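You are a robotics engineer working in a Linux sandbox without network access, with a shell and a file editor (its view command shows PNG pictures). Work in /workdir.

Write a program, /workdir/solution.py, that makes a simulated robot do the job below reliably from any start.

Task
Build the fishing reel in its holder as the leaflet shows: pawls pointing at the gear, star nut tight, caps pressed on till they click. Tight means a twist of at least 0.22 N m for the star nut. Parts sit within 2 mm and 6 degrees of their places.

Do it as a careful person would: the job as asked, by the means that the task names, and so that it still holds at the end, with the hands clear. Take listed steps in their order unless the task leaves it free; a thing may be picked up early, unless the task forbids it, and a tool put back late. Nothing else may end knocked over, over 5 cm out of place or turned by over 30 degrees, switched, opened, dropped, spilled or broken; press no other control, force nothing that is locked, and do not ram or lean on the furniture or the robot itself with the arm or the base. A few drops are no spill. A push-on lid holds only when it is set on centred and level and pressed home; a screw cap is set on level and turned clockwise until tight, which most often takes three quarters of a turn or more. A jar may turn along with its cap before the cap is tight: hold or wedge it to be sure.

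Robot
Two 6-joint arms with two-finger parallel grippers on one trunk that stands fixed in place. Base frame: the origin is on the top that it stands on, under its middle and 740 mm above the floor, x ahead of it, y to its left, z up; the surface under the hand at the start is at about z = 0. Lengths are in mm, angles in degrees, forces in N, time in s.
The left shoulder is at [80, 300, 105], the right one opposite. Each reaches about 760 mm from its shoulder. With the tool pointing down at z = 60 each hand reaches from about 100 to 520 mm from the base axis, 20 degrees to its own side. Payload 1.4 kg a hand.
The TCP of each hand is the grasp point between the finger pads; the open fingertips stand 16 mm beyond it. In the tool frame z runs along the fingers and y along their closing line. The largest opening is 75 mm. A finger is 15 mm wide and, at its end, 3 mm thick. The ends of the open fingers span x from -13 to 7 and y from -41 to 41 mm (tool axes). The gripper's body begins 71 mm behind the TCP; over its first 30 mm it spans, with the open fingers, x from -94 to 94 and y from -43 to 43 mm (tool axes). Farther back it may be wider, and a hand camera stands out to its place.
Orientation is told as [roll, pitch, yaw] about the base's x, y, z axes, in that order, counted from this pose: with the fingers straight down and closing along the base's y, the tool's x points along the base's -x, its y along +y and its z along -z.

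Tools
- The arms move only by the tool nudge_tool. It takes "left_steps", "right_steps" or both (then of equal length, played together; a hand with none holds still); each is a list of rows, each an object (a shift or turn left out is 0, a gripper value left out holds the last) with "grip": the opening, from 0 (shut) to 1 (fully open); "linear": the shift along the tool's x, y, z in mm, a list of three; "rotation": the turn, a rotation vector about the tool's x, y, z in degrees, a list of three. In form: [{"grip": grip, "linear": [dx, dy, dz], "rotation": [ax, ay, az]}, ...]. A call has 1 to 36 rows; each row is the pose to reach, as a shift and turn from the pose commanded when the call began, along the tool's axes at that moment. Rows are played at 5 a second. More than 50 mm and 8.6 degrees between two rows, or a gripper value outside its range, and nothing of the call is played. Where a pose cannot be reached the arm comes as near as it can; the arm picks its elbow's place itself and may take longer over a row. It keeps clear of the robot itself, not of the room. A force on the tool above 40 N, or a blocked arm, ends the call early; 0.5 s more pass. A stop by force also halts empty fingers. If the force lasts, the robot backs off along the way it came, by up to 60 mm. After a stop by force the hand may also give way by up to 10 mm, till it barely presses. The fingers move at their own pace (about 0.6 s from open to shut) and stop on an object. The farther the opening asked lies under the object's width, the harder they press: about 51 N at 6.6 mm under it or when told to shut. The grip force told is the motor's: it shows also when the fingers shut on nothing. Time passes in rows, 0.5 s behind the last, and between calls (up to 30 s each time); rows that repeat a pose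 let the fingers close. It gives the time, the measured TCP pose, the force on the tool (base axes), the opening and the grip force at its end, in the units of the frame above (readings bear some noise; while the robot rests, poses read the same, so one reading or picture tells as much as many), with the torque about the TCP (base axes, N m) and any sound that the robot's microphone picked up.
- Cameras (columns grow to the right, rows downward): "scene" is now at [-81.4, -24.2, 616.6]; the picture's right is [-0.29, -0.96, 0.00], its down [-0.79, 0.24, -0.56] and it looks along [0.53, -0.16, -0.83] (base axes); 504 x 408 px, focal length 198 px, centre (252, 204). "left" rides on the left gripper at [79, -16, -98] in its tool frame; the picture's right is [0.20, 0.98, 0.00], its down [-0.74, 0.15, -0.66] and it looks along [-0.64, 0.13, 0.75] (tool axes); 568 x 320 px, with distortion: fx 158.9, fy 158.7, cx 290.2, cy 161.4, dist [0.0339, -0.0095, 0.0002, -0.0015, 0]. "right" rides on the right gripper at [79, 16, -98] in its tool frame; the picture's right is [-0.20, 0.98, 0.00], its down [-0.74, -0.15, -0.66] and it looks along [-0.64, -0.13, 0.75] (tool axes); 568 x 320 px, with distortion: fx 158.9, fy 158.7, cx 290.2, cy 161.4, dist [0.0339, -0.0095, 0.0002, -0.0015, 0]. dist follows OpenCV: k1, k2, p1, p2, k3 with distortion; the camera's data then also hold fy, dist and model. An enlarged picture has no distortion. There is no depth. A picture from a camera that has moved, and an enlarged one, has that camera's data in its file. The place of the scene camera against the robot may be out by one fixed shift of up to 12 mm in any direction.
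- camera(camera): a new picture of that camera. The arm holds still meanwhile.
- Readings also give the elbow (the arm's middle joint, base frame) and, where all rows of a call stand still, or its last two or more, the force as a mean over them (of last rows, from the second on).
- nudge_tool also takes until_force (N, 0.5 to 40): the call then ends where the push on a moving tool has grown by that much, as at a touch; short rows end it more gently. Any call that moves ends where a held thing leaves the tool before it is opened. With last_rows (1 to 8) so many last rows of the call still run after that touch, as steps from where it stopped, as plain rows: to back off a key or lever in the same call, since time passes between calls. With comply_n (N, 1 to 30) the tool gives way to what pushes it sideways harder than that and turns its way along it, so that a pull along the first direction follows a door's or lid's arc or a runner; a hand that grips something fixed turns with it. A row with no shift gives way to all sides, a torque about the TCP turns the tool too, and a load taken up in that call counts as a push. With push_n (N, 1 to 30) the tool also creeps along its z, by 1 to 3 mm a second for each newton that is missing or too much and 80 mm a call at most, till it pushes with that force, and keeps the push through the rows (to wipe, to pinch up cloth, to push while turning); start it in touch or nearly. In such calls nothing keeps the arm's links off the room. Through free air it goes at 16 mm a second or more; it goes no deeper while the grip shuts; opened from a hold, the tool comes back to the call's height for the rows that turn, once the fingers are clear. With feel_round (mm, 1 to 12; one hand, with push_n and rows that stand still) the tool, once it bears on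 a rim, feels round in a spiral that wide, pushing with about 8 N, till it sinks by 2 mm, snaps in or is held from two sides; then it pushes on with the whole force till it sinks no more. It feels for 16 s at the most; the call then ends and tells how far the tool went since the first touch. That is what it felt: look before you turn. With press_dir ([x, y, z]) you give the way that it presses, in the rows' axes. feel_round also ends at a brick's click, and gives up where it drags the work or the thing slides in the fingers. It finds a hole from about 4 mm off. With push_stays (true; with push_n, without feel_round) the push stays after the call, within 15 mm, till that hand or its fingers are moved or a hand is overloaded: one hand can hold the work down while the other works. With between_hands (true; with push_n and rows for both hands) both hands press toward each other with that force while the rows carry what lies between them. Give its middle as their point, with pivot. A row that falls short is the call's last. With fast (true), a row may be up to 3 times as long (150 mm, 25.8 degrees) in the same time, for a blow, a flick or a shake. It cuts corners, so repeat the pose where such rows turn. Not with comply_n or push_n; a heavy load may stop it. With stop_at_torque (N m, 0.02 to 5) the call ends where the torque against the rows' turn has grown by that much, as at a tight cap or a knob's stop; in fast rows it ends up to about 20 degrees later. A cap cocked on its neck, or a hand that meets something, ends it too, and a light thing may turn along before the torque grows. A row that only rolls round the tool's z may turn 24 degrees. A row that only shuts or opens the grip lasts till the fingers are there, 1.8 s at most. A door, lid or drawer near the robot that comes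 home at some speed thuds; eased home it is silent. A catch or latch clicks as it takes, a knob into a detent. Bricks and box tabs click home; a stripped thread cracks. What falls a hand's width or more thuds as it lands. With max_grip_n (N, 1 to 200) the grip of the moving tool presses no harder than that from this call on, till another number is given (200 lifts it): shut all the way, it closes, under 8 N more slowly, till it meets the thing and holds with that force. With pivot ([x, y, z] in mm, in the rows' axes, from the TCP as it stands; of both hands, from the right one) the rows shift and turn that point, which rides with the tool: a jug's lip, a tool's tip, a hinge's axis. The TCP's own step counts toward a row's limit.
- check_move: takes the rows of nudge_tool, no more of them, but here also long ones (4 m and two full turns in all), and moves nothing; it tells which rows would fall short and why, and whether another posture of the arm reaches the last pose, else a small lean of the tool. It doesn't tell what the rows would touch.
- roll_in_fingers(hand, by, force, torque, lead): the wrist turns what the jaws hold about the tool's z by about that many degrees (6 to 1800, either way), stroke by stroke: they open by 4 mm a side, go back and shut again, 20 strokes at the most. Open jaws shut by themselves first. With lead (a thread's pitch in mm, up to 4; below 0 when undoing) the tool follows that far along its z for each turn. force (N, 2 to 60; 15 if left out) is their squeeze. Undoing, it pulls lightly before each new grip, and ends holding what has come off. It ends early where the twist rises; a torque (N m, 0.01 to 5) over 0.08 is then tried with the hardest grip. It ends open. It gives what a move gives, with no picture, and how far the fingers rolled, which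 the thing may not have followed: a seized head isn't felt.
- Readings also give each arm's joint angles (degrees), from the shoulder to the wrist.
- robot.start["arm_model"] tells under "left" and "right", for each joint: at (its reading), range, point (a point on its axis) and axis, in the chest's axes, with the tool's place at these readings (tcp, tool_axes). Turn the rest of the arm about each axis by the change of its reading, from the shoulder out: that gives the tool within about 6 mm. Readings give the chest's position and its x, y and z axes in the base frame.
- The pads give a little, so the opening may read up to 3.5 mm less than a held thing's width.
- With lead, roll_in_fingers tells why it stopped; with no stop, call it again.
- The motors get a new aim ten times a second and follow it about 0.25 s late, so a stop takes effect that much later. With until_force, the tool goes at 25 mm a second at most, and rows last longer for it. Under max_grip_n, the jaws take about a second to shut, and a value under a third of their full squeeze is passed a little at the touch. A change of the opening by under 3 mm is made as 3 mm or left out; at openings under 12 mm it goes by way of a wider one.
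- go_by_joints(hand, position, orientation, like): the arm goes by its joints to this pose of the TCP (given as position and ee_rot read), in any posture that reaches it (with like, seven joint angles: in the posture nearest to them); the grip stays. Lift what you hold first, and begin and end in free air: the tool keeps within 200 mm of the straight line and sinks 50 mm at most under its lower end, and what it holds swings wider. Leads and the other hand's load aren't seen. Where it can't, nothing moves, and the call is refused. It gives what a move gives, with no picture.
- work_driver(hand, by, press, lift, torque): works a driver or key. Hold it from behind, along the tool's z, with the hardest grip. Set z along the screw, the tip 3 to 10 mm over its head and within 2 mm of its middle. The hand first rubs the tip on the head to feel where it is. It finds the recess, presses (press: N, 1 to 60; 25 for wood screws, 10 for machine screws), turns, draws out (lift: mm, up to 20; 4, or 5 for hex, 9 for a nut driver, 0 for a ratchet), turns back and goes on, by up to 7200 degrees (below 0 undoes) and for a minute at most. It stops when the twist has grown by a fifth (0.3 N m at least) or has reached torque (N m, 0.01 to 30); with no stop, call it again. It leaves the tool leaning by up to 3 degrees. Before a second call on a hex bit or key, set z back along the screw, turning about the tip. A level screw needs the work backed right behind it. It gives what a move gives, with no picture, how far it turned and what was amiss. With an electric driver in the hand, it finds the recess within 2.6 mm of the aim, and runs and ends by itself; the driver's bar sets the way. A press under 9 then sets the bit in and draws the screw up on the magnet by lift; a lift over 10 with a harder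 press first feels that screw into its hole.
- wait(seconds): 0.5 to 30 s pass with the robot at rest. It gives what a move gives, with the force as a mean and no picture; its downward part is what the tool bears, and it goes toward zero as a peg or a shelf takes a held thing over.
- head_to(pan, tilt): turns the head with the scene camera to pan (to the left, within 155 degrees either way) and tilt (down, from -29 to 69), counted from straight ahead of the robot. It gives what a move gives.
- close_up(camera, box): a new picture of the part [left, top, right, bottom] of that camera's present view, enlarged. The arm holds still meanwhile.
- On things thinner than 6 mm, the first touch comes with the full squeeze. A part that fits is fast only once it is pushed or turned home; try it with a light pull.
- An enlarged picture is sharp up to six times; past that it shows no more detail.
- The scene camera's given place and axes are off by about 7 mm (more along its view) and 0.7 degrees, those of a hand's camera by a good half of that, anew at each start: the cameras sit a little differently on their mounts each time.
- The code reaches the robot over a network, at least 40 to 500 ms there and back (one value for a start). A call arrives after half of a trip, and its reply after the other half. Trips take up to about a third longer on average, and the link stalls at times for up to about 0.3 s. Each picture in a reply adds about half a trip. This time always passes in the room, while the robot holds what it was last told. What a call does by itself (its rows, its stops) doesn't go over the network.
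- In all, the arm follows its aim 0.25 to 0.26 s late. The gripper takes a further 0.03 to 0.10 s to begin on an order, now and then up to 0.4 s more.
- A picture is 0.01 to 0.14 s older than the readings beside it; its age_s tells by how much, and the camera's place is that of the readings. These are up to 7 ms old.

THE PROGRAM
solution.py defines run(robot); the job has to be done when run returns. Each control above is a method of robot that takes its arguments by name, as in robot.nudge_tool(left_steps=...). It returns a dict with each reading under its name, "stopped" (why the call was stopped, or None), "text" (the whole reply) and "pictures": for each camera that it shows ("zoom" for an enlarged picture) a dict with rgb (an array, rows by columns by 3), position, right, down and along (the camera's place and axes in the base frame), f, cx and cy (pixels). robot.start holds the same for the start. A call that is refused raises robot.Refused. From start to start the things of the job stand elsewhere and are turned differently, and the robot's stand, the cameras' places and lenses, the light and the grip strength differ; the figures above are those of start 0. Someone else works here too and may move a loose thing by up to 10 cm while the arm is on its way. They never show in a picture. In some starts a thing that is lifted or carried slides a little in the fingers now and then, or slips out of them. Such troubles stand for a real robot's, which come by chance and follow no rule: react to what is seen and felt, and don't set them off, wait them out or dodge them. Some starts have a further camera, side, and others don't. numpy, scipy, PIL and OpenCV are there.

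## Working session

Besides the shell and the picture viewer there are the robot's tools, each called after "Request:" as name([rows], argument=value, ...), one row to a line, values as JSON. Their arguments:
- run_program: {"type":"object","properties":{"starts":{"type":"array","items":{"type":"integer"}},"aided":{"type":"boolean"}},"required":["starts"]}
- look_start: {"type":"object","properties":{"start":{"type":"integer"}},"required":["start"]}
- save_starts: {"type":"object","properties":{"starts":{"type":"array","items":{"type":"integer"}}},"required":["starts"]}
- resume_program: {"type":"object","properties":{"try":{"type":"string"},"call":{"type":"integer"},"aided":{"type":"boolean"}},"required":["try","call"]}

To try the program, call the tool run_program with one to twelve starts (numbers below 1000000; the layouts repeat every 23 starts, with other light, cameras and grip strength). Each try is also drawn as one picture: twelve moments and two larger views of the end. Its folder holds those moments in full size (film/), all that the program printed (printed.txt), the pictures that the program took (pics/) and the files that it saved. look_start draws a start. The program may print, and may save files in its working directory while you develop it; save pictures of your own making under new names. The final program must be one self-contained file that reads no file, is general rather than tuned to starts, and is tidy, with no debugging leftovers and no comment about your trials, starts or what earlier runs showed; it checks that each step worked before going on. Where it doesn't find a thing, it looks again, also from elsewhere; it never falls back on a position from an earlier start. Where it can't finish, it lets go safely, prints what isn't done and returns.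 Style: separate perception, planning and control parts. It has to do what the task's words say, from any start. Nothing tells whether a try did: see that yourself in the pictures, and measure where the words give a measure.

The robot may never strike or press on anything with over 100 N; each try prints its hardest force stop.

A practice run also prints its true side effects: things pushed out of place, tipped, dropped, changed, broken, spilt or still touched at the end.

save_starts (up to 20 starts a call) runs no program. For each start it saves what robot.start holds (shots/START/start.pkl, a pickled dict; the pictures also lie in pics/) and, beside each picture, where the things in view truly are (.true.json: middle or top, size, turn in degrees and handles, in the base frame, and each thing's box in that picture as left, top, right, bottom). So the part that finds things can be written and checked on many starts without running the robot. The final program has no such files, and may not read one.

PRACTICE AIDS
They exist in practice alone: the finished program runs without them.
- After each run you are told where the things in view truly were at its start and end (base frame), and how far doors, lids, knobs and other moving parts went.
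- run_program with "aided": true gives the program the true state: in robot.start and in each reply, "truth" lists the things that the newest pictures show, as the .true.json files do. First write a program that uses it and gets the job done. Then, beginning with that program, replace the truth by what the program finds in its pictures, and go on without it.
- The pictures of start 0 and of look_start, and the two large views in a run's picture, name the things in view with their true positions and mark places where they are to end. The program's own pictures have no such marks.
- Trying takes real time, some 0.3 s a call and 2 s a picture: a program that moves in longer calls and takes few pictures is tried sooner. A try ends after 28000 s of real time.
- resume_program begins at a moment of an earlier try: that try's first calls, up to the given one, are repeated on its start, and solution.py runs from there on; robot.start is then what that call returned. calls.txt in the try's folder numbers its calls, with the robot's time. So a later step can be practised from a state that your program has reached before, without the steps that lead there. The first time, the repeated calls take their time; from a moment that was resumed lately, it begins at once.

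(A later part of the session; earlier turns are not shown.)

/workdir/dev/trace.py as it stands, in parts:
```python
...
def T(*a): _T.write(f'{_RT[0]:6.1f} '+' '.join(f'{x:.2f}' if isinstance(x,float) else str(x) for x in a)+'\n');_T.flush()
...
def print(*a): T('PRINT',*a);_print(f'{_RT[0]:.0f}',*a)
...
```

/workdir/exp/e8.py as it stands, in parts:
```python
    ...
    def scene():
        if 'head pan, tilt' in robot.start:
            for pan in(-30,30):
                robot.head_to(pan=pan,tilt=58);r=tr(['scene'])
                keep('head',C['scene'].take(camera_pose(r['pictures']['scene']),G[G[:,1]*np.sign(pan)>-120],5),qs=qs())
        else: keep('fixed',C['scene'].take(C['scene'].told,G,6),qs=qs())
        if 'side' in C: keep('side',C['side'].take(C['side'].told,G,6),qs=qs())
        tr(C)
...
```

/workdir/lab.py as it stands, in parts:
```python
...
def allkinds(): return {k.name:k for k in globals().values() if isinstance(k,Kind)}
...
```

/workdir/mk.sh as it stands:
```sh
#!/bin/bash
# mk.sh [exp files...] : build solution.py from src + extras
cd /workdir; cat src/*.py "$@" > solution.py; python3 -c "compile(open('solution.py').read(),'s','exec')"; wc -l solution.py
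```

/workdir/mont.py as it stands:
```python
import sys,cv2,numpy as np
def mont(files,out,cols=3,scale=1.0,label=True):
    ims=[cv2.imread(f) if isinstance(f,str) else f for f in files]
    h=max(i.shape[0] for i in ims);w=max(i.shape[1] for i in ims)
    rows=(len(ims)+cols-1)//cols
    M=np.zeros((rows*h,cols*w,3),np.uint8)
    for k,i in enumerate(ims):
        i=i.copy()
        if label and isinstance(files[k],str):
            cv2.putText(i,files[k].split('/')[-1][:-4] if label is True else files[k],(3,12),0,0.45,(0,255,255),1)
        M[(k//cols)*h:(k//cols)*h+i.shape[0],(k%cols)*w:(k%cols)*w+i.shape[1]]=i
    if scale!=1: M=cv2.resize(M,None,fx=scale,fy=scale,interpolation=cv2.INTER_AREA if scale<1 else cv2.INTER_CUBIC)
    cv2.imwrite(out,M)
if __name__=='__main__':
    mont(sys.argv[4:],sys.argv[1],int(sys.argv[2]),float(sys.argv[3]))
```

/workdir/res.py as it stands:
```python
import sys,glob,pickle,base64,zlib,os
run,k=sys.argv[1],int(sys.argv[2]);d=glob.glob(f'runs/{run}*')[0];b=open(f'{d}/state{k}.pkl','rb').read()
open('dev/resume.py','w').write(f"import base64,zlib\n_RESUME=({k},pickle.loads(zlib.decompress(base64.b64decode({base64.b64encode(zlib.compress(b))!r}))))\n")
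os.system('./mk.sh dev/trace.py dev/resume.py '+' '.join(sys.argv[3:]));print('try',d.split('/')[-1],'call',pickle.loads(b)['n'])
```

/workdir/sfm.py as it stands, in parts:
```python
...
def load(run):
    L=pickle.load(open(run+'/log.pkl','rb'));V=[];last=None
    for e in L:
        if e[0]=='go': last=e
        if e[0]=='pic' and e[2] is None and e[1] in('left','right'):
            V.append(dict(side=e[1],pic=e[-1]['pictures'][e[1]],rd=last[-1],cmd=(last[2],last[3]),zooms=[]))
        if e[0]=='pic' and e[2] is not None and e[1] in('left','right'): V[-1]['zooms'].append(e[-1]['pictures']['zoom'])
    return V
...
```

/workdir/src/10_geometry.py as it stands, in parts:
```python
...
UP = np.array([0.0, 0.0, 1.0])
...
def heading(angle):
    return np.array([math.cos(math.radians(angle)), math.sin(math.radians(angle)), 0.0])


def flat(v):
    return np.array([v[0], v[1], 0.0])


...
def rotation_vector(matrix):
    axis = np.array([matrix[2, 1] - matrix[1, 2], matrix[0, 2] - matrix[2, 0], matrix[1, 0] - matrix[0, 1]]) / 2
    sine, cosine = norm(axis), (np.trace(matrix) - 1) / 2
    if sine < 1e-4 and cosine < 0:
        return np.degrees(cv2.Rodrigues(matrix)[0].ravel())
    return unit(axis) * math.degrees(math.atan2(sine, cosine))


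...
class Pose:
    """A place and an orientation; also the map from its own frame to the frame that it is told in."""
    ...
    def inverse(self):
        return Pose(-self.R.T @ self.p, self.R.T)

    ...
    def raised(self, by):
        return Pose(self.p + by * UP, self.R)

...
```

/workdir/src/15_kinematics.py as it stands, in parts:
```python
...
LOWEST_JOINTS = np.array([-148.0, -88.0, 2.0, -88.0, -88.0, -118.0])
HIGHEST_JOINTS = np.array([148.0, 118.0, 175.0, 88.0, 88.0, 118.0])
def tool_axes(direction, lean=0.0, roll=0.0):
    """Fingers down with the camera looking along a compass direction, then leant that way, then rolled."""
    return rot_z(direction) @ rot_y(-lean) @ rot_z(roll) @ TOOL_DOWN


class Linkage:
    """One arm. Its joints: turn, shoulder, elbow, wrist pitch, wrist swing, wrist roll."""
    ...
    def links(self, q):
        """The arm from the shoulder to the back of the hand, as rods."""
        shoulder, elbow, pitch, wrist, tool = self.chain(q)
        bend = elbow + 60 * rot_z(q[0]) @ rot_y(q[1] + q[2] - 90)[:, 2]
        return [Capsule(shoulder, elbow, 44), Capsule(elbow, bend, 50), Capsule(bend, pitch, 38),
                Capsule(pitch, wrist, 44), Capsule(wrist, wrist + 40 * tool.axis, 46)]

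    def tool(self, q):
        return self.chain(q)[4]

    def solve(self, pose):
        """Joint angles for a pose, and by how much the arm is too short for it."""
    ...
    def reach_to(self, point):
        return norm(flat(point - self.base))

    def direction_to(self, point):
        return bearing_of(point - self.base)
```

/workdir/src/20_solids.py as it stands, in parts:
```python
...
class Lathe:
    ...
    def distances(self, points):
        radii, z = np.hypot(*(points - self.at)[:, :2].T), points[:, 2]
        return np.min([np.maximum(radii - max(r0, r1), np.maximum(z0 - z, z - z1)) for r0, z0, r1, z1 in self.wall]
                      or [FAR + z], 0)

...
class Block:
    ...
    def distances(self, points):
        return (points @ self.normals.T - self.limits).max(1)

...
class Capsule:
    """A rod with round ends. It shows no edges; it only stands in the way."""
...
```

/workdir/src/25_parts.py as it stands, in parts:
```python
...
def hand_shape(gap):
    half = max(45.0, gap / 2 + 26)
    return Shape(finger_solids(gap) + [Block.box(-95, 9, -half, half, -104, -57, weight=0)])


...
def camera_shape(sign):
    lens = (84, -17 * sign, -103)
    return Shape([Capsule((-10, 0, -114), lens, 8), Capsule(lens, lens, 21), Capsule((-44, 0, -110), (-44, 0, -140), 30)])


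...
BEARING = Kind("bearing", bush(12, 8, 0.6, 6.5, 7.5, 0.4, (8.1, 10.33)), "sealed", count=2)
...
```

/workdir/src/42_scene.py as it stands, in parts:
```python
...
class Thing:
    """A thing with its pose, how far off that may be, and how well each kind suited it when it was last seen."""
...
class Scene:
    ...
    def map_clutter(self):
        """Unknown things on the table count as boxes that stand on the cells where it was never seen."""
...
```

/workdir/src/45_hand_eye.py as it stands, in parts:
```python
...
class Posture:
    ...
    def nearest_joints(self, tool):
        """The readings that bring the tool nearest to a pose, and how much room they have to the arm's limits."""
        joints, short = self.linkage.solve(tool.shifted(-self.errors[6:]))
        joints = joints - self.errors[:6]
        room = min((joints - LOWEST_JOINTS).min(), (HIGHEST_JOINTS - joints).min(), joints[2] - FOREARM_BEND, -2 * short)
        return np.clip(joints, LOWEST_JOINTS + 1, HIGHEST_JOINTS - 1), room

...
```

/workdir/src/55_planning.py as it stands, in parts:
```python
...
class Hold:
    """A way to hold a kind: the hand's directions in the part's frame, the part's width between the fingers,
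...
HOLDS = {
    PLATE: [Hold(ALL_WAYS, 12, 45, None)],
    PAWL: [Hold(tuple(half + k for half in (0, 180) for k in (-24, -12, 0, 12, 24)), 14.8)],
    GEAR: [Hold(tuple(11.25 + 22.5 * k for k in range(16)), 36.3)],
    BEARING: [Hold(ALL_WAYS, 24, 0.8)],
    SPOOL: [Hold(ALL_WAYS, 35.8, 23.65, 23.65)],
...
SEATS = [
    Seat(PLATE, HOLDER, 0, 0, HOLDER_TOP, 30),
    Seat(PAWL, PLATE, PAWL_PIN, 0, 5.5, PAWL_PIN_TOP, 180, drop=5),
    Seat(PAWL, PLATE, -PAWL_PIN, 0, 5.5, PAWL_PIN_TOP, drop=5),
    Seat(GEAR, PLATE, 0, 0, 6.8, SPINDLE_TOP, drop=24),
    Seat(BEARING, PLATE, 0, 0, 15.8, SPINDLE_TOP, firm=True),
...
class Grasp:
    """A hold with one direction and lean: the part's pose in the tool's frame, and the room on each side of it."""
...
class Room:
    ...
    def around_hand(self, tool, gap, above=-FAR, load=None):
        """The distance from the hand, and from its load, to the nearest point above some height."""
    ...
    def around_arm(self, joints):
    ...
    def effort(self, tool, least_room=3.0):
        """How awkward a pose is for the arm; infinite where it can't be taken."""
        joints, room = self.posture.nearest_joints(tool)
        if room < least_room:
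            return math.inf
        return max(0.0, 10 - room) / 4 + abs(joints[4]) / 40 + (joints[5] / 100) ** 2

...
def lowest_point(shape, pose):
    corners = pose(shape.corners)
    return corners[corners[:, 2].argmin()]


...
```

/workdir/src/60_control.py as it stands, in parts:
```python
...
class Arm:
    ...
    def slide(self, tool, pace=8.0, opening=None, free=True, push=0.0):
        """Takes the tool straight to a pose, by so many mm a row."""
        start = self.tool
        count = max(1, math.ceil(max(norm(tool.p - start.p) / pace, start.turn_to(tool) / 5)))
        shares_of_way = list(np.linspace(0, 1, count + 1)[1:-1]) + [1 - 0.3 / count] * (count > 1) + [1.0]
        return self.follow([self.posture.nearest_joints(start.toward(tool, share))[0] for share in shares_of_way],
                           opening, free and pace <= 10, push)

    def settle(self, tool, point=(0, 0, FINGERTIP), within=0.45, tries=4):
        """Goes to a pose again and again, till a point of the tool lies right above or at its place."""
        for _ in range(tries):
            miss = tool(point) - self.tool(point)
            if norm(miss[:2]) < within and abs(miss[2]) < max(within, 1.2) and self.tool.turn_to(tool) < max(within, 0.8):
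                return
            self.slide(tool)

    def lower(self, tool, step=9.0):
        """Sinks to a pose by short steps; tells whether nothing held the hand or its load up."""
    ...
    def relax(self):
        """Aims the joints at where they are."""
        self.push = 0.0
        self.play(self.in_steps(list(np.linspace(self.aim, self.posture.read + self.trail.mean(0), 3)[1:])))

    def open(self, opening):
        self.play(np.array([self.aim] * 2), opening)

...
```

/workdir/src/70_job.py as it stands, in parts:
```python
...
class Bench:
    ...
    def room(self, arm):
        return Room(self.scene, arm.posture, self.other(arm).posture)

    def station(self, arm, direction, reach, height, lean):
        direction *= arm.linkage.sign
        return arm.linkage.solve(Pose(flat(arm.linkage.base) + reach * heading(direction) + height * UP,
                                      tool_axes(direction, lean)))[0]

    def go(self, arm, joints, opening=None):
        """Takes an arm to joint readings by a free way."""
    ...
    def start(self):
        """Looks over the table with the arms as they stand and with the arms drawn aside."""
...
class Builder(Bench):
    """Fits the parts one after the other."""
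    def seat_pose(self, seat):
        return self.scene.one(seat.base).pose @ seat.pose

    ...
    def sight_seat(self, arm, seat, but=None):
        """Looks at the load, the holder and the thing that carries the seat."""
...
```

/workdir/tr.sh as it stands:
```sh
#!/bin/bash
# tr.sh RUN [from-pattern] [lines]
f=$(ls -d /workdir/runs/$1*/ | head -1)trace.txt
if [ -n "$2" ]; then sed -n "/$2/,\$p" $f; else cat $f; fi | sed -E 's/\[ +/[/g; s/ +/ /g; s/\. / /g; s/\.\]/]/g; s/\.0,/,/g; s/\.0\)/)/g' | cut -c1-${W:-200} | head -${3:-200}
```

```bash
cd /workdir && W=150 ./tr.sh 022 "STROKE 12 " 2000 | grep -v "slide\|follow" | awk '/turn/{printf "%s a%s h%s z%s ft%s g%s | ", $1,$3,$5,$7,$(NF-2),$NF; if(m++%3==2)print "";next} /TRUTH (line spool|star nut|reel back)/{printf "<%s %s> ",$4,$NF;next} /TRUTH/{next} {print "\n"$0}' | cut -c1-260 | head -90
```

```text
1224.5 STROKE 12 range 200 z 92.73 total 2275.00
1226.5 a2.00 h0.80 z92.01 ft0.12 g36.80 | <spool 99.00> <nut -50.00> 1227.7 a4.00 h2.90 z91.99 ft0.16 g36.80 | <nut -52.00> 1229.0 a6.00 h4.80 z92.07 ft0.21 g36.80 | 
<nut -54.00> 1230.2 a8.00 h6.80 z92.25 ft0.22 g36.80 | <spool 98.00> <nut -56.00> 1231.3 a10.00 h8.60 z92.13 ft0.17 g36.80 | <nut -58.00> 1232.6 a12.00 h10.40 z92.11 ft0.21 g36.80 | 
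<spool 97.00> <nut -60.00> 1233.8 a14.00 h12.80 z92.17 ft0.22 g36.80 | <nut -61.00> 1235.0 a16.00 h14.20 z92.06 ft0.16 g36.80 | <nut -63.00> 1236.2 a18.00 h16.20 z92.04 ft0.20 g36.80 | 
<spool 96.00> <nut -65.00> 1237.4 a20.00 h17.90 z92.02 ft0.19 g36.80 | <spool 96.00> <nut -67.00> 1238.6 a22.00 h20.30 z91.90 ft0.19 g36.80 | <spool 95.00> <nut -69.00> 1239.8 a24.00 h22.40 z91.76 ft0.19 g36.80 | 
<nut -71.00> 1241.1 a26.00 h24.00 z91.75 ft0.20 g36.80 | <nut -73.00> 1242.3 a28.00 h25.80 z91.73 ft0.26 g36.80 | <spool 94.00> <nut -74.00> 1243.5 a30.00 h27.70 z91.71 ft0.24 g36.80 | 
<nut -75.00> <nut -76.00> 1244.7 a32.00 h29.50 z91.69 ft0.21 g36.80 | <nut -79.00> 1245.9 a34.00 h32.00 z91.55 ft0.20 g36.80 | <spool 93.00> <nut -81.00> 1247.1 a36.00 h34.00 z91.64 ft0.17 g36.80 | 
<nut -82.00> 1248.3 a38.00 h35.80 z91.51 ft0.27 g36.80 | <spool 92.00> <nut -85.00> 1249.5 a40.00 h37.90 z91.48 ft0.26 g36.80 | <nut -87.00> 1250.8 a42.00 h39.80 z91.46 ft0.23 g36.80 | 
<nut -88.00> 1252.0 a44.00 h41.60 z91.54 ft0.27 g36.80 | <spool 91.00> <nut -90.00> 1253.2 a46.00 h43.50 z91.52 ft0.29 g36.80 | <nut -92.00> 1254.4 a48.00 h45.31 z91.50 ft0.28 g36.80 | 
<spool 90.00> <nut -94.00> 1255.6 a50.00 h47.40 z91.47 ft0.39 g36.80 | <nut -96.00> 1256.8 a52.00 h49.51 z91.45 ft0.34 g36.80 | <spool 89.00> <nut -98.00> 1258.0 a54.00 h51.21 z91.43 ft0.36 g36.80 | 
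<nut -99.00> 1259.2 a56.00 h53.00 z91.42 ft0.39 g36.80 | <spool 88.00> <nut -101.00> 1260.4 a58.00 h54.81 z91.40 ft0.35 g36.80 | <spool 87.00> <nut -104.00> 1261.6 a60.00 h57.20 z91.46 ft0.38 g36.80 | 
<nut -105.00> 1262.8 a62.00 h58.71 z91.25 ft0.38 g36.80 | <spool 86.00> <nut -107.00> 1264.0 a64.00 h60.70 z91.23 ft0.38 g36.80 | <spool 85.00> <nut -109.00> 1265.2 a66.00 h62.61 z91.31 ft0.43 g36.80 | 
<spool 84.00> <nut -111.00> 1266.5 a68.00 h64.41 z91.20 ft0.49 g36.80 | <nut -113.00> 1267.7 a70.00 h66.40 z91.07 ft0.46 g36.80 | <spool 83.00> <nut -114.00> 1268.9 a72.00 h68.41 z91.15 ft0.45 g36.80 | 
<spool 82.00> <nut -116.00> 1270.1 a74.00 h70.01 z91.14 ft0.44 g36.80 | <spool 81.00> <nut -118.00> 1271.3 a76.00 h72.21 z91.12 ft0.50 g36.80 | <spool 80.00> <nut -120.00> 1272.5 a78.00 h74.21 z91.09 ft0.48 g36.80 | 
<spool 79.00> <nut -122.00> 1273.7 a80.00 h76.11 z91.08 ft0.49 g36.80 | <spool 78.00> <nut -124.00> 1274.9 a82.00 h78.11 z91.06 ft0.51 g36.80 | <nut -126.00> 1276.2 a84.00 h79.81 z90.95 ft0.54 g36.80 | 
<spool 77.00> <nut -128.00> 1277.3 a86.00 h81.81 z90.93 ft0.53 g36.80 | <spool 76.00> <nut -129.00> 1278.5 a88.00 h83.61 z90.91 ft0.57 g36.80 | <spool 75.00> <nut -131.00> 1279.8 a90.00 h85.61 z90.90 ft0.61 g36.80 | 
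<spool 74.00> <nut -133.00> 1281.0 a92.00 h87.51 z90.79 ft0.61 g36.80 | <spool 73.00> <nut -135.00> 1282.2 a94.00 h89.31 z90.78 ft0.62 g36.80 | <spool 72.00> <spool 71.00> <nut -137.00> 1283.5 a96.00 h91.31 z91.06 ft0.74 g36.80 | 
<spool 70.00> <nut -139.00> 1284.7 a98.00 h93.11 z90.95 ft0.65 g36.80 | <spool 69.00> <nut -141.00> 1285.9 a100.00 h95.21 z90.94 ft0.69 g36.80 | <spool 68.00> <nut -142.00> 1287.1 a102.00 h96.81 z90.93 ft0.71 g36.80 | 
<nut -143.00> <spool 67.00> <nut -144.00> 1288.4 a104.00 h98.71 z90.92 ft0.68 g36.80 | <spool 66.00> <spool 65.00> <nut -146.00> 1289.6 a106.00 h100.61 z91.01 ft0.74 g36.80 | <spool 64.00> <nut -148.00> 1290.8 a108.00 h102.51 z91.10 ft0.70 g36.80 | 
<spool 63.00> <nut -150.00> 1292.0 a110.00 h104.71 z90.99 ft0.80 g36.80 | <spool 62.00> <nut -152.00> 1293.2 a112.00 h106.31 z91.18 ft0.85 g36.80 | <spool 60.00> <nut -154.00> 1294.4 a114.00 h108.31 z90.78 ft0.84 g36.80 | 
<spool 59.00> <nut -155.00> 1295.7 a116.00 h110.21 z90.77 ft0.80 g36.80 | <nut -156.00> <spool 58.00> <nut -157.00> 1296.9 a118.00 h112.01 z90.77 ft0.82 g36.80 | <spool 56.00> <nut -159.00> 1298.1 a120.00 h114.11 z90.76 ft0.81 g36.80 | 
<spool 55.00> <nut -161.00> 1299.3 a122.00 h115.81 z90.85 ft0.84 g36.80 | <spool 54.00> <nut -163.00> 1300.5 a124.00 h117.71 z90.75 ft0.87 g36.80 | <spool 52.00> <nut -165.00> 1301.7 a126.00 h119.71 z90.75 ft0.87 g36.80 | 
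<spool 51.00> <nut -166.00> 1302.9 a128.00 h121.51 z90.74 ft0.91 g36.80 | <nut -167.00> <spool 50.00> <nut -168.00> 1304.1 a130.00 h123.51 z90.95 ft0.90 g36.80 | <spool 49.00> <spool 48.00> <nut -170.00> 1305.3 a132.00 h125.51 z90.94 ft0.90 g36.80 | 
<spool 47.00> <nut -172.00> 1306.5 a134.00 h127.01 z90.93 ft1.05 g36.80 | 1307.8 a136.00 h128.51 z90.94 ft1.09 g36.80 | 1309.0 a138.00 h131.91 z90.96 ft0.93 g36.80 | 
1310.2 a140.00 h134.81 z91.15 ft0.76 g36.30 | 1311.4 a142.00 h137.71 z91.16 ft0.62 g36.10 | <nut -171.00> 1312.6 a144.00 h141.71 z91.35 ft0.38 g35.40 | 
1313.8 a146.00 h144.31 z91.36 ft0.25 g35.00 | <spool 48.00> <nut -168.00> 
1315.5 TEXT stopped in row 2 (right hand): the held thing left the tool; the commanded pose is now the measured one

1315.5 STOPPED stopped in row 2 (right hand): the held thing left the tool; the commanded pose is now the measured one
1315.5 a148.00 h147.63 z88.87 ft0.03 g23.90 | 1316.7 a150.00 h148.12 z88.78 ft0.31 g23.90 | 
1317.9 a152.00 h149.32 z88.72 ft0.42 g23.90 | <nut -169.00> 1319.1 a154.00 h150.92 z88.72 ft0.42 g23.90 | <spool 47.00> 1320.3 a156.00 h153.42 z88.75 ft0.46 g23.90 | 
<nut -170.00> 1321.5 a158.00 h155.52 z88.85 ft0.44 g23.70 | 1322.7 a160.00 h157.82 z88.88 ft0.42 g23.70 | 1323.9 a162.00 h159.52 z88.87 ft0.36 g23.70 | 
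1325.1 a164.00 h162.01 z88.90 ft0.36 g23.50 | <spool 46.00> <nut -171.00> 1326.3 a166.00 h163.51 z88.91 ft0.39 g23.20 | 1327.5 a168.00 h165.10 z88.73 ft0.52 g23.20 | 
1328.7 a170.00 h167.29 z89.07 ft0.46 g23.00 | 1329.9 a172.00 h170.30 z88.96 ft0.30 g22.50 | 1331.1 a174.00 h172.09 z88.90 ft0.36 g22.50 | 
1332.3 a176.00 h173.40 z88.91 ft0.51 g22.50 | 1333.5 a178.00 h174.70 z89.02 ft0.59 g22.50 | 1334.7 a180.00 h176.59 z89.15 ft0.70 g22.50 | 
1336.0 a182.00 h178.18 z88.99 ft0.72 g22.50 | 1337.2 a184.00 h-179.72 z89.20 ft0.74 g22.50 | <back 1> <spool 1> <nut 1> 1338.4 a186.00 h-174.47 z86.59 ft0.20 g6.90 | 
<spool 46.00> 1339.5 a188.00 h-172.68 z85.61 ft0.22 g7.10 | 1340.8 a190.00 h-170.90 z85.56 ft0.27 g7.10 | 1342.0 a192.00 h-169.79 z85.35 ft0.37 g7.10 | 
<spool 46.00> 1343.2 a194.00 h-167.70 z85.57 ft0.44 g7.40 | 1344.5 a196.00 h-166.11 z85.70 ft0.49 g7.40 | 1345.7 a198.00 h-164.12 z85.73 ft0.49 g7.60 | 
1346.9 a200.00 h-161.91 z85.74 ft0.49 g7.80 | <back -91.00> <nut -171.00> 
1358.4 MEASURE #579 star nut 0.16 349 None rival 0.15

1363.2 closed 36.10 55.70

1363.2 STROKE 13 range 200 z 85.97 total 2475.00
1365.2 a2.00 h0.39 z84.83 ft0.28 g36.10 | 1366.5 a4.00 h1.89 z84.80 ft0.33 g36.10 | 
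1367.7 a6.00 h3.79 z84.77 ft0.32 g35.90 | 1368.9 a8.00 h5.69 z84.76 ft0.37 g35.60 | 1370.1 a10.00 h7.69 z85.02 ft0.39 g35.40 | 
1371.3 a12.00 h9.79 z84.69 ft0.36 g35.00 | <spool 47.00> <nut -167.00> 
1372.9 TEXT stopped in row 2 (right hand): the held thing left the tool; the commanded pose is now the measured one

1372.9 STOPPED stopped in row 2 (right hand): the held thing left the tool; the commanded pose is now the measured one
1372.9 a14.00 h12.41 z85.07 ft0.01 g23.70 | <back -91.00> <spool 46.00> <nut -168.00> 1374.1 a16.00 h13.81 z84.64 ft0.25 g23.70 | 
<nut -169.00> 1375.3 a18.00 h14.60 z84.32 ft0.45 g23.70 | <spool 45.00> 1376.5 a20.00 h16.10 z84.30 ft0.48 g23.70 | <nut -170.00> <spool 44.00> <nut -170.00> 1377.7 a22.00 h17.90 z84.28 ft0.49 g23.70 | 
<nut -171.00> 1378.9 a24.00 h20.40 z84.74 ft0.50 g23.70 | <nut -171.00> 1380.1 a26.00 h21.50 z84.63 ft0.62 g23.70 | 1381.3 a28.00 h22.80 z84.52 ft0.69 g23.70 | 
1382.5 a30.00 h25.09 z84.38 ft0.70 g23.70 | 1383.7 a32.00 h26.90 z84.15 ft0.68 g23.50 | 1384.9 a34.00 h28.59 z84.32 ft0.74 g23.20 | 
1386.1 a36.00 h31.39 z84.29 ft0.61 g23.00 | 1387.3 a38.00 h33.89 z84.06 ft0.58 g22.80 | 1388.7 a40.00 h35.39 z84.33 ft0.59 g22.50 | 
1390.2 a42.00 h38.38 z84.78 ft0.55 g22.30 | 1391.3 a44.00 h39.18 z84.57 ft0.66 g22.30 | 1392.5 a46.00 h41.27 z84.54 ft0.65 g22.30 | 
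1393.7 a48.00 h42.77 z84.52 ft0.71 g22.30 | 1395.0 a50.00 h45.26 z84.59 ft0.67 g22.30 | 1396.4 a52.00 h46.76 z84.57 ft0.73 g22.30 | 
<spool 45.00> <nut -169.00> 1397.6 a54.00 h51.89 z84.34 ft0.24 g6.90 | 1399.0 a56.00 h53.70 z84.24 ft0.25 g6.90 | 1400.2 a58.00 h54.99 z84.22 ft0.31 g6.90 | 
<spool 44.00> <nut -170.00> 1401.4 a60.00 h56.98 z84.50 ft0.36 g7.10 | 1402.6 a62.00 h58.99 z84.49 ft0.42 g7.40 | 1403.8 a64.00 h60.88 z84.47 ft0.43 g7.40 | 
1405.1 a66.00 h63.17 z84.44 ft0.43 g7.60 | 1406.3 a68.00 h65.17 z84.43 ft0.42 g7.60 | 1407.5 a70.00 h67.26 z84.41 ft0.37 g7.80 | 
1408.7 a72.00 h69.36 z84.50 ft0.42 g7.80 | 1409.9 a74.00 h71.36 z84.49 ft0.38 g7.80 | 1411.1 a76.00 h73.96 z84.47 ft0.31 g7.60 | 
<back -89.00> <nut -168.00> 1412.3 a78.00 h78.33 z83.13 ft-0.07 g2.30 | 1413.5 a80.00 h79.90 z83.22 ft0.00 g1.80 | <nut -166.00> 
1415.0 TEXT stopped in row 2 (right hand): the held thing left the tool; the commanded pose is now the measured one

1415.0 STOPPED stopped in row 2 (right hand): the held thing left the tool; the commanded pose is now the measured one
1415.0 a82.00 h81.75 z83.81 ft0.01 g0.00 | 
1416.4 a84.00 h83.20 z83.20 ft0.17 g0.00 | <spool 45.00> 1417.7 a86.00 h84.69 z83.30 ft0.17 g0.00 | <spool 44.00> 1418.8 a88.00 h86.39 z83.39 ft0.19 g0.00 | 
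1420.0 a90.00 h89.79 z83.58 ft0.02 g0.00 | 1421.2 a92.00 h91.81 z83.48 ft0.02 g0.00 | 1422.5 a94.00 h93.70 z83.58 ft0.01 g0.00 | 
1423.7 a96.00 h96.10 z83.47 ft0.05 g0.00 | 1424.8 a98.00 h98.10 z83.17 ft0.01 g0.00 | 1426.1 a100.00 h100.10 z82.96 ft0.00 g0.00 | 
1427.3 a102.00 h102.25 z82.36 ft0.01 g0.00 | 1428.5 a104.00 h103.86 z81.96 ft0.04 g0.00 | 1429.7 a106.00 h106.24 z81.45 ft0.01 g0.00 | 
1430.9 a108.00 h108.14 z80.95 ft0.01 g0.00 | 1432.0 a110.00 h110.35 z80.54 ft0.01 g0.00 | 1433.2 a112.00 h112.34 z80.35 ft0.02 g0.00 | 
1434.5 a114.00 h113.83 z80.05 ft0.05 g0.00 | 1435.7 a116.00 h116.13 z79.65 ft0.02 g0.00 | 1436.8 a118.00 h118.03 z79.25 ft0.04 g0.00 | 
1438.0 a120.00 h119.81 z79.16 ft0.07 g0.00 | 1439.2 a122.00 h122.11 z78.86 ft0.04 g0.00 | 1440.5 a124.00 h124.11 z78.67 ft0.05 g0.00 | 
1441.6 a126.00 h126.31 z78.68 ft0.06 g0.00 | 1442.8 a128.00 h128.32 z78.48 ft0.03 g0.00 | 1444.1 a130.00 h129.92 z78.49 ft0.02 g0.00 | 
1445.3 a132.00 h132.10 z78.71 ft0.08 g0.00 | 1446.5 a134.00 h134.40 z78.63 ft0.06 g0.00 | 1447.7 a136.00 h136.31 z78.54 ft0.04 g0.00 | 
1448.8 a138.00 h138.11 z78.55 ft0.05 g0.00 | 1450.1 a140.00 h140.40 z78.68 ft0.04 g0.00 | 1451.3 a142.00 h142.31 z78.59 ft0.03 g0.00 | 
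1452.5 a144.00 h144.30 z78.72 ft0.06 g0.00 | 1453.7 a146.00 h146.11 z78.73 ft0.06 g0.00 | 1454.9 a148.00 h148.11 z78.86 ft0.04 g0.00 | 
1456.1 a150.00 h150.42 z78.98 ft0.08 g0.00 | 1457.3 a152.00 h152.22 z79.31 ft0.07 g0.00 | 1458.5 a154.00 h154.23 z78.81 ft0.05 g0.00 | 
1459.7 a156.00 h156.44 z78.93 ft0.04 g0.00 | <spool 44.00> <nut -166.00> 1460.9 a158.00 h158.64 z79.76 ft0.11 g0.00 | <back 1> <spool 1> <nut 1> 1462.1 a160.00 h160.34 z80.09 ft0.02 g0.00 | 
<nut 1> 1463.3 a162.00 h162.54 z80.54 ft0.06 g0.00 | 1464.5 a164.00 h164.45 z80.54 ft0.05 g0.00 | <spool 1> <nut 1> 1465.7 a166.00 h166.55 z80.98 ft0.08 g0.00 | 
<back 2> <spool 2> <nut 2> 1466.9 a168.00 h168.65 z81.82 ft0.09 g0.00 | 1468.1 a170.00 h170.26 z81.93 ft0.06 g0.00 | <back 2> <spool 2> <nut 2> 1469.3 a172.00 h172.77 z82.56 ft0.05 g0.00 | 
<back 3> <spool 3> <nut 3> 1470.5 a174.00 h174.57 z82.87 ft0.07 g0.00 | <spool 3> 1471.8 a176.00 h176.37 z83.21 ft0.06 g0.00 | <nut 3> 1473.0 a178.00 h178.58 z83.64 ft0.04 g0.00 | 
1474.2 a180.00 h-179.41 z83.88 ft0.02 g0.00 | <back 4> <spool 4> <nut 4> 1475.4 a182.00 h-177.32 z84.43 ft0.05 g0.00 | <nut 4> 1476.5 a184.00 h-175.11 z84.96 ft0.06 g0.00 | 
<back 4> <spool 4> 1477.8 a186.00 h-173.10 z85.50 ft0.04 g0.00 | <nut 4> 1479.0 a188.00 h-171.10 z85.60 ft0.02 g0.00 | <back 4> 1480.2 a190.00 h-169.19 z85.74 ft0.07 g0.00 | 
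<back 5> <spool 5> <nut 5> 1481.4 a192.00 h-167.38 z86.07 ft0.04 g0.00 | <spool 5> 1482.6 a194.00 h-165.08 z86.73 ft0.06 g0.00 | <spool 5> <nut 5> 1483.8 a196.00 h-162.97 z86.95 ft0.01 g0.00 | 
<back 5> <spool 5> <nut 5> 1485.0 a198.00 h-161.07 z87.60 ft0.01 g0.00 | <back 6> <spool 6> <nut 6> 1486.2 a200.00 h-159.06 z88.03 ft0.09 g0.00 | <back -89.00> <nut -165.00> <spool 44.00> <nut -166.00> <back 1> <spool 1> <nut 1> <spool 43.00> 
1500.4 MEASURE #684 star nut 0.21 379 None rival 0.17
<nut -165.00> 
1505.3 closed 41.60 56.30
```

View /workdir/runs/022_start24/film.png

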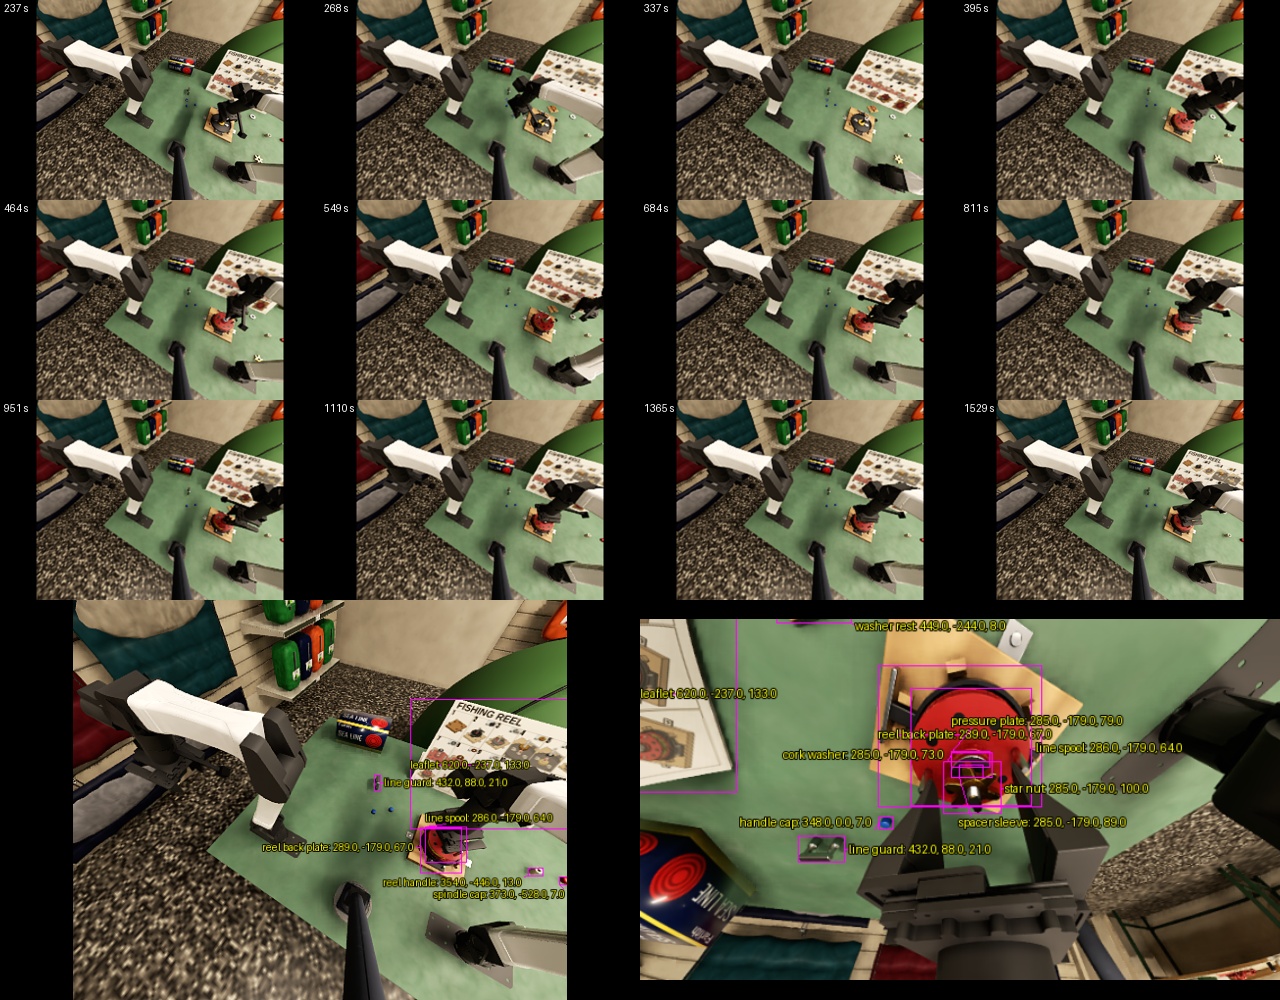

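```bash
cd /workdir && ls runs/022_start24/film; python3 - <<'E'
import json,glob
f=sorted(glob.glob('/workdir/shots/3/pics/*.true.json'))
for x in f[:2]:
    j=json.load(open(x));print(x,j.keys());print(j['things'][:3]);print({k:v for k,v in j.items() if k!='things'})
E
```

```text
00_237s.png
01_268s.png
02_337s.png
03_395s.png
04_464s.png
05_549s.png
06_684s.png
07_811s.png
08_951s.png
09_1110s.png
10_1365s.png
11_1529s.png
/workdir/shots/3/pics/000_left.true.json dict_keys(['time_s', 'things'])
[{'name': 'reel back plate', 'centre': [176.0, 53.0, 49.0], 'size': [120.0, 162.0, 98.0], 'yaw': -92.0, 'tilt': 0, 'foot_top_z': [0.0, 98.0]}, {'name': 'ratchet gear', 'centre': [328.0, 98.0, 5.0], 'size': [37.0, 37.0, 9.0], 'yaw': -95.0, 'tilt': 0, 'foot_top_z': [0.0, 9.0], 'box': [77, -18, 111, -8]}, {'name': 'ball bearing', 'centre': [356.0, 169.0, 4.0], 'size': [24.0, 24.0, 8.0], 'yaw': -161.0, 'tilt': 0, 'foot_top_z': [0.0, 8.0], 'box': [166, 11, 195, 43]}]
{'time_s': 0.0}
/workdir/shots/3/pics/000_right.true.json dict_keys(['time_s', 'things'])
[{'name': 'reel back plate', 'centre': [176.0, 53.0, 49.0], 'size': [120.0, 162.0, 98.0], 'yaw': -92.0, 'tilt': 0, 'foot_top_z': [0.0, 98.0]}, {'name': 'ratchet gear', 'centre': [328.0, 98.0, 5.0], 'size': [37.0, 37.0, 9.0], 'yaw': -95.0, 'tilt': 0, 'foot_top_z': [0.0, 9.0]}, {'name': 'ball bearing', 'centre': [356.0, 169.0, 4.0], 'size': [24.0, 24.0, 8.0], 'yaw': -161.0, 'tilt': 0, 'foot_top_z': [0.0, 8.0]}]
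{'time_s': 0.0}
```

```bash
cd /workdir && cat >> lab.py <<'E'
class FakeRobot:
    class Refused(Exception): pass
    def __init__(s,n=1): s.start=pickle.load(open(f'/workdir/shots/{n}/start.pkl','rb'))
def load_state(run,k):
    st=pickle.load(open(glob.glob(f'/workdir/runs/{run}*/state{k}.pkl')[0],'rb'));b=Builder(FakeRobot());K=allkinds()
    for nm,p,R,state,m,u in st['things']:
        t=Thing(K[nm],Pose(p,R),{K[a]:v for a,v in m.items()},u);t.state=state;b.scene.things.append(t)
    b.scene.bare,b.scene.foreign,b.scene.searched=st['maps'];b.scene.map_clutter()
    for a,x in zip(b.arms,st['arms']):
        a.aim,a.trail,a.posture.errors,a.posture.covariance=x[:4];a.posture.read=a.aim.copy();a.eye.mount=Pose(*x[4:6])
    return b
E
cat > t50.py <<'E'
from lab import *
b=load_state('020_start24',4);seat=SEATS[4];arm=b.arms[1];room=b.room(arm);place=b.seat_pose(seat)
print(place.p,arm.linkage.reach_to(place.p),[ (t.kind.name,t.pose.p) for t in b.scene.things if t.kind is BEARING])
d=arm.linkage.direction_to(place.p)
for lean in (3,10,17,24,31,38):
    row=[]
    for way in range(-90,91,30):
        g=Grasp(HOLDS[BEARING][0],d+way-place.yaw,lean);tool=place@g.part.inverse()
        low=lowest_point(hand_shape(24),tool)[2]
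        row.append(f'{room.effort(tool):.1f}/{room.effort(tool.raised(seat.rise+8)):.1f}/{room.around_hand(tool,24,low+2.5):.1f}/{room.around_arm(room.posture.nearest_joints(tool)[0]):.0f}')
    print(lean,row)
E
python3 t50.py; W=170 ./tr.sh 021 "FIT 4" 60 | grep -v "TRUTH\|follow\|held" | tail -22
```

```text
[ 287.84 -179.77   33.8 ] 257.6186280304401 [('bearing', array([ 395.97, -136.71,    0.  ])), ('bearing', array([360.16,  72.45,   0.  ]))]
3 ['0.7/1.0/-8.1/61', '0.3/0.3/-8.1/61', '0.1/0.1/-8.1/61', '0.0/0.0/-8.1/61', '0.1/0.1/-8.1/61', '0.4/0.4/-8.1/61', '0.8/1.0/-8.1/21']
10 ['1.0/1.4/-6.8/61', '0.5/0.5/-6.8/61', '0.2/0.2/-6.8/61', '0.0/0.0/-6.8/61', '0.2/0.2/-6.8/21', '0.6/0.6/-6.8/21', '1.0/1.5/-6.8/20']
17 ['1.3/2.0/-4.4/21', '0.7/0.7/-4.5/21', '0.3/0.3/-4.5/21', '0.0/0.0/-4.4/21', '0.3/0.3/-4.5/21', '0.8/0.8/-4.4/61', '1.3/2.1/-4.5/61']
24 ['1.5/2.7/-1.0/61', '0.9/0.9/-1.2/21', '0.4/0.4/-1.1/61', '0.0/0.0/-1.1/52', '0.5/0.5/-1.2/61', '1.0/1.0/-1.0/61', '1.6/2.9/-1.2/61']
31 ['1.8/inf/3.2/61', '1.2/1.2/3.1/61', '0.5/0.5/3.1/61', '0.0/0.0/3.1/44', '0.6/0.6/3.1/61', '1.2/1.2/3.2/61', '1.8/inf/3.1/61']
38 ['2.7/inf/6.1/61', '1.4/1.4/6.2/61', '0.7/0.7/6.3/61', '0.0/0.0/6.1/40', '0.7/0.7/6.0/60', '1.5/1.5/6.0/61', '2.5/inf/6.1/61']
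 243.8 travel right [[393, -135, 70], [393, -135, 34]]
 249.7 slide [-1.5 -1.3 -5.6] miss [1.6 -0.4 1.6] 0.30 F [0.1 0.2 0.4]
 249.7 PRINT again: the bearing isn't where it was
 249.7 plan bearing ('right', np.float64(1.6), 10)
 249.7 travel right [[394, -138, 70], [338, 45, 79]]
 254.5 round #10 ['handle cap 0.81 [308.7 56.7]', 'handle cap 0.76 [349.6 2.6]', 'bearing 0.63 [360 74.1]', 'pawl 0.34 [422 89.6]'] err [-0.3 0.7 -0.7 0 -0.8 -1.5 -4.4 1.
 254.5 plan bearing ('right', np.float64(1.6), 10)
 254.5 PICK right bearing [360 74.1 0 ] r 479 way -6 lean 10 spare 6.00
 254.5 travel right [[358, 72, 34]]
 258.8 slide [0 -3.1 -1.1] miss [1.7 2 0.7] 0.40 F [0.8 0.8 0.2]
 259.8 slide [-1.7 -1.9 -6.7] miss [-0.5 0.1 -2.7] 0.20 F [-0.9 0.9 -1.3]
 261.0 slide [1.7 -1 3.2] miss [-0.1 1.1 1.8] 0.10 F [-2 -1.5 -0.8]
 262.5 slide [0.1 -1 -9.8] miss [0.1 0.6 -0.5] 0.10 F [2 2.8 0.7]
 263.9 slide [-0 -0.6 -6 ] miss [0.1 0.6 5 ] 0.50 F [1.9 2.5 2.9]
 263.9 felt 2.48
 266.1 closed 22.10 56.20
 267.6 slide [0 0 12] miss [0.8 0.4 1.9] 0.20 F [1.8 1.8 -1.1] load z 13.91
 267.6 travel right [[366, 81, 100], [287, -179, 148]]
 274.7 slide [1.5 -1.8 -11.7] miss [-1.1 0.1 1.8] 0.20 F [1.9 0.6 0.8] load z 124.77
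 276.4 slide [1.3 -0.3 -6.1] miss [-0.9 0.3 -1.3] 0.50 F [-0.7 -0.1 0 ] load z 117.17
 278.1 slide [0.5 -0.4 0.8] miss [-1.1 0.1 0.1] 0.20 F [0.2 0.9 0.4] load z 118.05
 279.1 slide [1.1 -0.1 -0 ] miss [-1.3 -1.2 -0.7] 0.40 F [-1.7 -0.7 -0.6] load z 117.32
```

```bash
cd /workdir && cat > exp/e13.py <<'E'
def _hook(b,k,st):
    arm=b.arms[1];L=arm.linkage;rng=np.random.default_rng(0);out=[]
    # rack test
    seat=SEATS[4];place=b.seat_pose(seat);d=L.direction_to(place.p)
    for gap,lean in((24,0),(16,3),(16,15)):
        g=Grasp(Hold((),0,0),d-place.yaw,lean);tool=place@g.part.inverse()
        b.go(arm,arm.posture.nearest_joints(tool.raised(95))[0],gap);b.sight_seat(arm,seat);arm.settle(tool.raised(90),within=.8)
        T('RACK',gap,lean,arm.lower(tool.raised(1.5),5.),lowest_point(hand_shape(gap),arm.tool)[2]-18);arm.relax();arm.slide(tool.raised(95),12.)
    b.go(arm,b.station(arm,0,300,150,20),30)
    def body(q):
        rods=L.links(q);tool=L.tool(q);hand=tool(np.concatenate([camera_shape(L.sign).corners,hand_shape(30).corners]))
        return min(r.distances(hand).min() for r in [Capsule(L.base*[1,1,0],L.base,45),rods[0]])
    while len(out)<260:
        dr=rng.uniform(-40,60);p=flat(L.base)+rng.uniform(80,330)*heading(dr)+rng.uniform(-50,160)*UP
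        q,sh=L.solve(Pose(p,tool_axes(dr+rng.uniform(-110,110),rng.uniform(-10,45))))
        if sh>0 or (q<LOWEST_JOINTS).any() or (q>HIGHEST_JOINTS).any() or not -15<body(q)<70: continue
        back=L.tool(arm.aim).inverse();q1=L.solve(Pose(flat(L.base)+330*heading(dr)+(p[2]+30)*UP,L.tool(q).R))[0]
        rows=[{"linear":s.p.tolist(),"rotation":rotation_vector(s.R).tolist()} for s in (back@L.tool(q1),back@L.tool(q))]
        try: t=b.robot.check_move(right_steps=rows)['text']
        except b.robot.Refused as e: t='REF '+str(e)
        out.append((q,body(q),t))
    pickle.dump(out,open('self.pkl','wb'))
E
python3 res.py 020_start24 4 exp/e13.py
```

```text
2478 solution.py
try 020_start24 call 204
```

Request:
resume_program(try="020_start24", call=204, aided=true)

```text
start 24: the program ran to its end; ended at 364 s after 336 calls; force stops 0; side effects: none; picture: runs/023_start24/film.png
truly, at the start (base frame, mm): reel back plate middle [142.0, -58.0, 49.0], turned -1.0 degrees; check pawl middle [152.0, 119.0, 5.0], turned 76.0 degrees; check pawl middle [417.0, -47.0, 5.0], turned 173.0 degrees; ratchet gear middle [297.0, 140.0, 5.0], turned 104.0 degrees; ball bearing middle [359.0, 70.0, 4.0], turned 59.0 degrees; line spool middle [160.0, -623.0, 29.0], turned -78.0 degrees; ball bearing middle [393.0, -137.0, 4.0], turned -74.0 degrees; cork washer middle [449.0, -244.0, 17.0], turned -52.0 degrees; pressure plate middle [453.0, -369.0, 4.0], turned 41.0 degrees; spacer sleeve middle [366.0, -270.0, 6.0], turned 124.0 degrees; reel handle middle [422.0, -609.0, 13.0], turned 94.0 degrees; reel handle middle [354.0, -446.0, 13.0], turned 14.0 degrees; line guard middle [432.0, 88.0, 21.0], turned -158.0 degrees; spindle cap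 middle [373.0, -528.0, 7.0], turned 153.0 degrees; handle cap middle [348.0, 0.0, 7.0], turned -53.0 degrees; washer rest middle [449.0, -244.0, 8.0], turned -52.0 degrees
truly, at the end (base frame, mm): reel back plate middle [290.0, -180.0, 67.0], turned -90.0 degrees; check pawl middle [286.0, -211.0, 29.0], turned 90.0 degrees; check pawl middle [286.0, -148.0, 29.0], turned -89.0 degrees; ratchet gear middle [287.0, -180.0, 30.0], turned 89.0 degrees; ball bearing middle [359.0, 70.0, 4.0], turned 59.0 degrees; ball bearing middle [393.0, -137.0, 4.0], turned -74.0 degrees; cork washer middle [449.0, -244.0, 17.0], turned -52.0 degrees; pressure plate middle [453.0, -369.0, 4.0], turned 41.0 degrees; spacer sleeve middle [366.0, -270.0, 6.0], turned 124.0 degrees; reel handle middle [422.0, -609.0, 13.0], turned 94.0 degrees; reel handle middle [354.0, -446.0, 13.0], turned 14.0 degrees; line guard middle [432.0, 88.0, 21.0], turned -158.0 degrees; star nut middle [189.0, -403.0, 6.0], turned -122.0 degrees; spindle cap middle [373.0, -528.0, 7.0], turned 153.0 degrees; handle cap middle [348.0, 0.0, 7.0], turned -53.0 degrees; handle cap middle [308.0, 52.0, 7.0], turned -42.0 degrees
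```

```bash
cd /workdir; W=140 ./tr.sh 023 "" 400 | grep -B4 "RACK" | grep -v TRUTH; python3 - <<'E'
from lab import *
import collections
o=pickle.load(open('runs/023_start24/self.pkl','rb'))
print(collections.Counter(''.join(c for c in t if not c.isdigit())[:200] for _,_,t in o).most_common(6))
E
```

```text
 266.7 slide [0.2 0.5 -5 ] miss [0.2 0.6 -0.9] 0.20 F [-0.2 0 1.1] tip z 47.51
 268.1 slide [-0.2 -0.6 -5 ] miss [0.4 0 -1.1] 0.20 F [-0.6 -0.6 2 ] tip z 41.39
 269.5 slide [-0.4 -0 -5 ] miss [-0.1 0.9 1.4] 0.10 F [-0.2 -0.1 4.6] tip z 37.78
 270.6 slide [0 -0.9 -2.5] miss [0.4 -0.2 2.3] 0.10 F [-1.5 0.5 4.6] tip z 37.58
 270.6 RACK 24 0 True 19.58
--
 297.0 slide [-0.8 -0.8 -5 ] miss [0.6 0.5 -1.8] 0.10 F [0 0.8 0.4] tip z 48.75
 298.4 slide [-0.6 -0.5 -5 ] miss [-0.4 0.3 -1.2] 0.10 F [-0.4 0.4 0.6] tip z 42.54
 299.8 slide [0.4 -0.3 -5 ] miss [-0.1 0.5 -0.1] 0.10 F [-1 -0.2 3.2] tip z 37.42
 300.9 slide [0.1 -0.5 -2.1] miss [-0.1 0.4 2.1] 0.20 F [0.5 -0.1 4.8] tip z 37.32
 300.9 RACK 16 3 True 19.33
--
 325.8 slide [0.4 -0.4 -5 ] miss [0.4 0.1 -1 ] 0.10 F [-0.6 0.3 1.2] tip z 51.04
 327.2 slide [-0.4 -0.1 -5 ] miss [-0.5 -0.1 -2 ] 0.10 F [-0.1 0.1 1.3] tip z 44.03
 328.6 slide [0.5 0.1 -5 ] miss [-0.6 -0.1 -2.4] 0.10 F [0.8 0 0.7] tip z 36.61
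 329.6 slide [0.6 0.1 -1.3] miss [-0.2 0.2 0.6] 0.10 F [-0.2 -0.7 3.1] tip z 35.90
 329.6 RACK 16 15 True 17.90
[('every row is in reach', 206), ("right hand would fall short: row  (row : the arm would meet the robot's body; short by . mm and . degrees; no clear posture reaches the last pose from here; it does with the tool turned by [-., ., -.]", 20), ("right hand would fall short: row  (row : the arm would meet the robot's body; short by . mm and . degrees; no clear posture reaches the last pose from here; it does with the tool turned by [-., ., .] ", 13), ('right hand would fall short: row  (row : joint  at its end ( is at the shoulder); short by . mm and . degrees; another posture of the arm reaches the last pose)', 5), ("right hand would fall short: row  (row : the arm would meet the robot's body; short by . mm and . degrees; no clear posture reaches the last pose from here; it does with the tool turned by [., ., .] d", 4), ("right hand would fall short: row  (row : the arm would meet the robot's body; short by . mm and . degrees; no clear posture reaches the last pose from here; it does with the tool turned by [., ., -.] ", 4)]
```

```bash
cd /workdir && python3 - <<'E'
from lab import *
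o=pickle.load(open('runs/023_start24/self.pkl','rb'));L=Linkage('right')
o=[(q,b,'meet' in t) for q,b,t in o if 'meet' in t or 'every row' in t]
for lo in range(-15,70,10):
    x=[m for q,b,m in o if lo<=b<lo+10];print(lo,len(x),sum(x))
for q,b,m in sorted(o,key=lambda e:-e[1]):
    if m and b>5:
        t=L.tool(q);c=t((84,17,-103));print(round(b),q.round(),'tcp r,z',round(L.reach_to(t.p)),round(t.p[2]),'cam',round(L.reach_to(c)),round(c[2]), (c-L.base)[:2].round())
print()
for q,b,m in sorted(o,key=lambda e:e[1])[:60]:
    if not m and b<0:
        t=L.tool(q);c=t((84,17,-103));print(round(b),q.round(),'tcp r,z',round(L.reach_to(t.p)),round(t.p[2]),'cam',round(L.reach_to(c)),round(c[2]))
E
```

```text
-15 31 26
-5 28 14
5 25 1
15 31 3
25 27 3
35 26 0
45 26 0
55 31 0
65 28 0
34 [ 52. -10. 149.  29.  -3.  17.] tcp r,z 185 -27 cam 104 57 [ 17. 102.]
26 [ 72. -30. 152.  59.  -6. -77.] tcp r,z 127 18 cam 150 129 [145.  36.]
26 [ 61. -28. 157.  50.   1. -81.] tcp r,z 125 -12 cam 151 89 [150.  17.]
23 [-34.  -6. 148.  33.   2. -29.] tcp r,z 171 -33 cam 92 62 [ 42. -82.]
22 [ 43. -46. 158.  40. -19.  33.] tcp r,z 160 22 cam 89 63 [ 9. 88.]
19 [-36. -21. 157.  32.  10. -41.] tcp r,z 154 -30 cam 85 48 [ 16. -84.]
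12 [ 52. -32. 158.  50.  14. -75.] tcp r,z 119 -14 cam 125 64 [125.  -3.]

-9 [-21. -47. 142.  66.  -6.  17.] tcp r,z 114 83 cam 47 152
-8 [ -9. -23. 128.  76.  -0.  -7.] tcp r,z 120 102 cam 37 207
-7 [ 12. -46. 156.  53. -17.  44.] tcp r,z 122 18 cam 93 79
-6 [ 55. -27. 128.  82.   0.   4.] tcp r,z 98 114 cam 32 221
-6 [ -7. -57. 153.  62. -29.  50.] tcp r,z 123 54 cam 84 88
-5 [ 32. -49. 128.  76.   2.  -3.] tcp r,z 112 148 cam 15 205
-1 [-43. -29. 141.  73.   4.  42.] tcp r,z 99 66 cam 114 177
-1 [-46. -32. 140.  77.   5.  48.] tcp r,z 95 76 cam 121 189
0 [ -6. -43. 151.  64. -38.  76.] tcp r,z 134 50 cam 125 79
0 [ 32. -42. 166.  31.  24. -41.] tcp r,z 158 -14 cam 66 23
```

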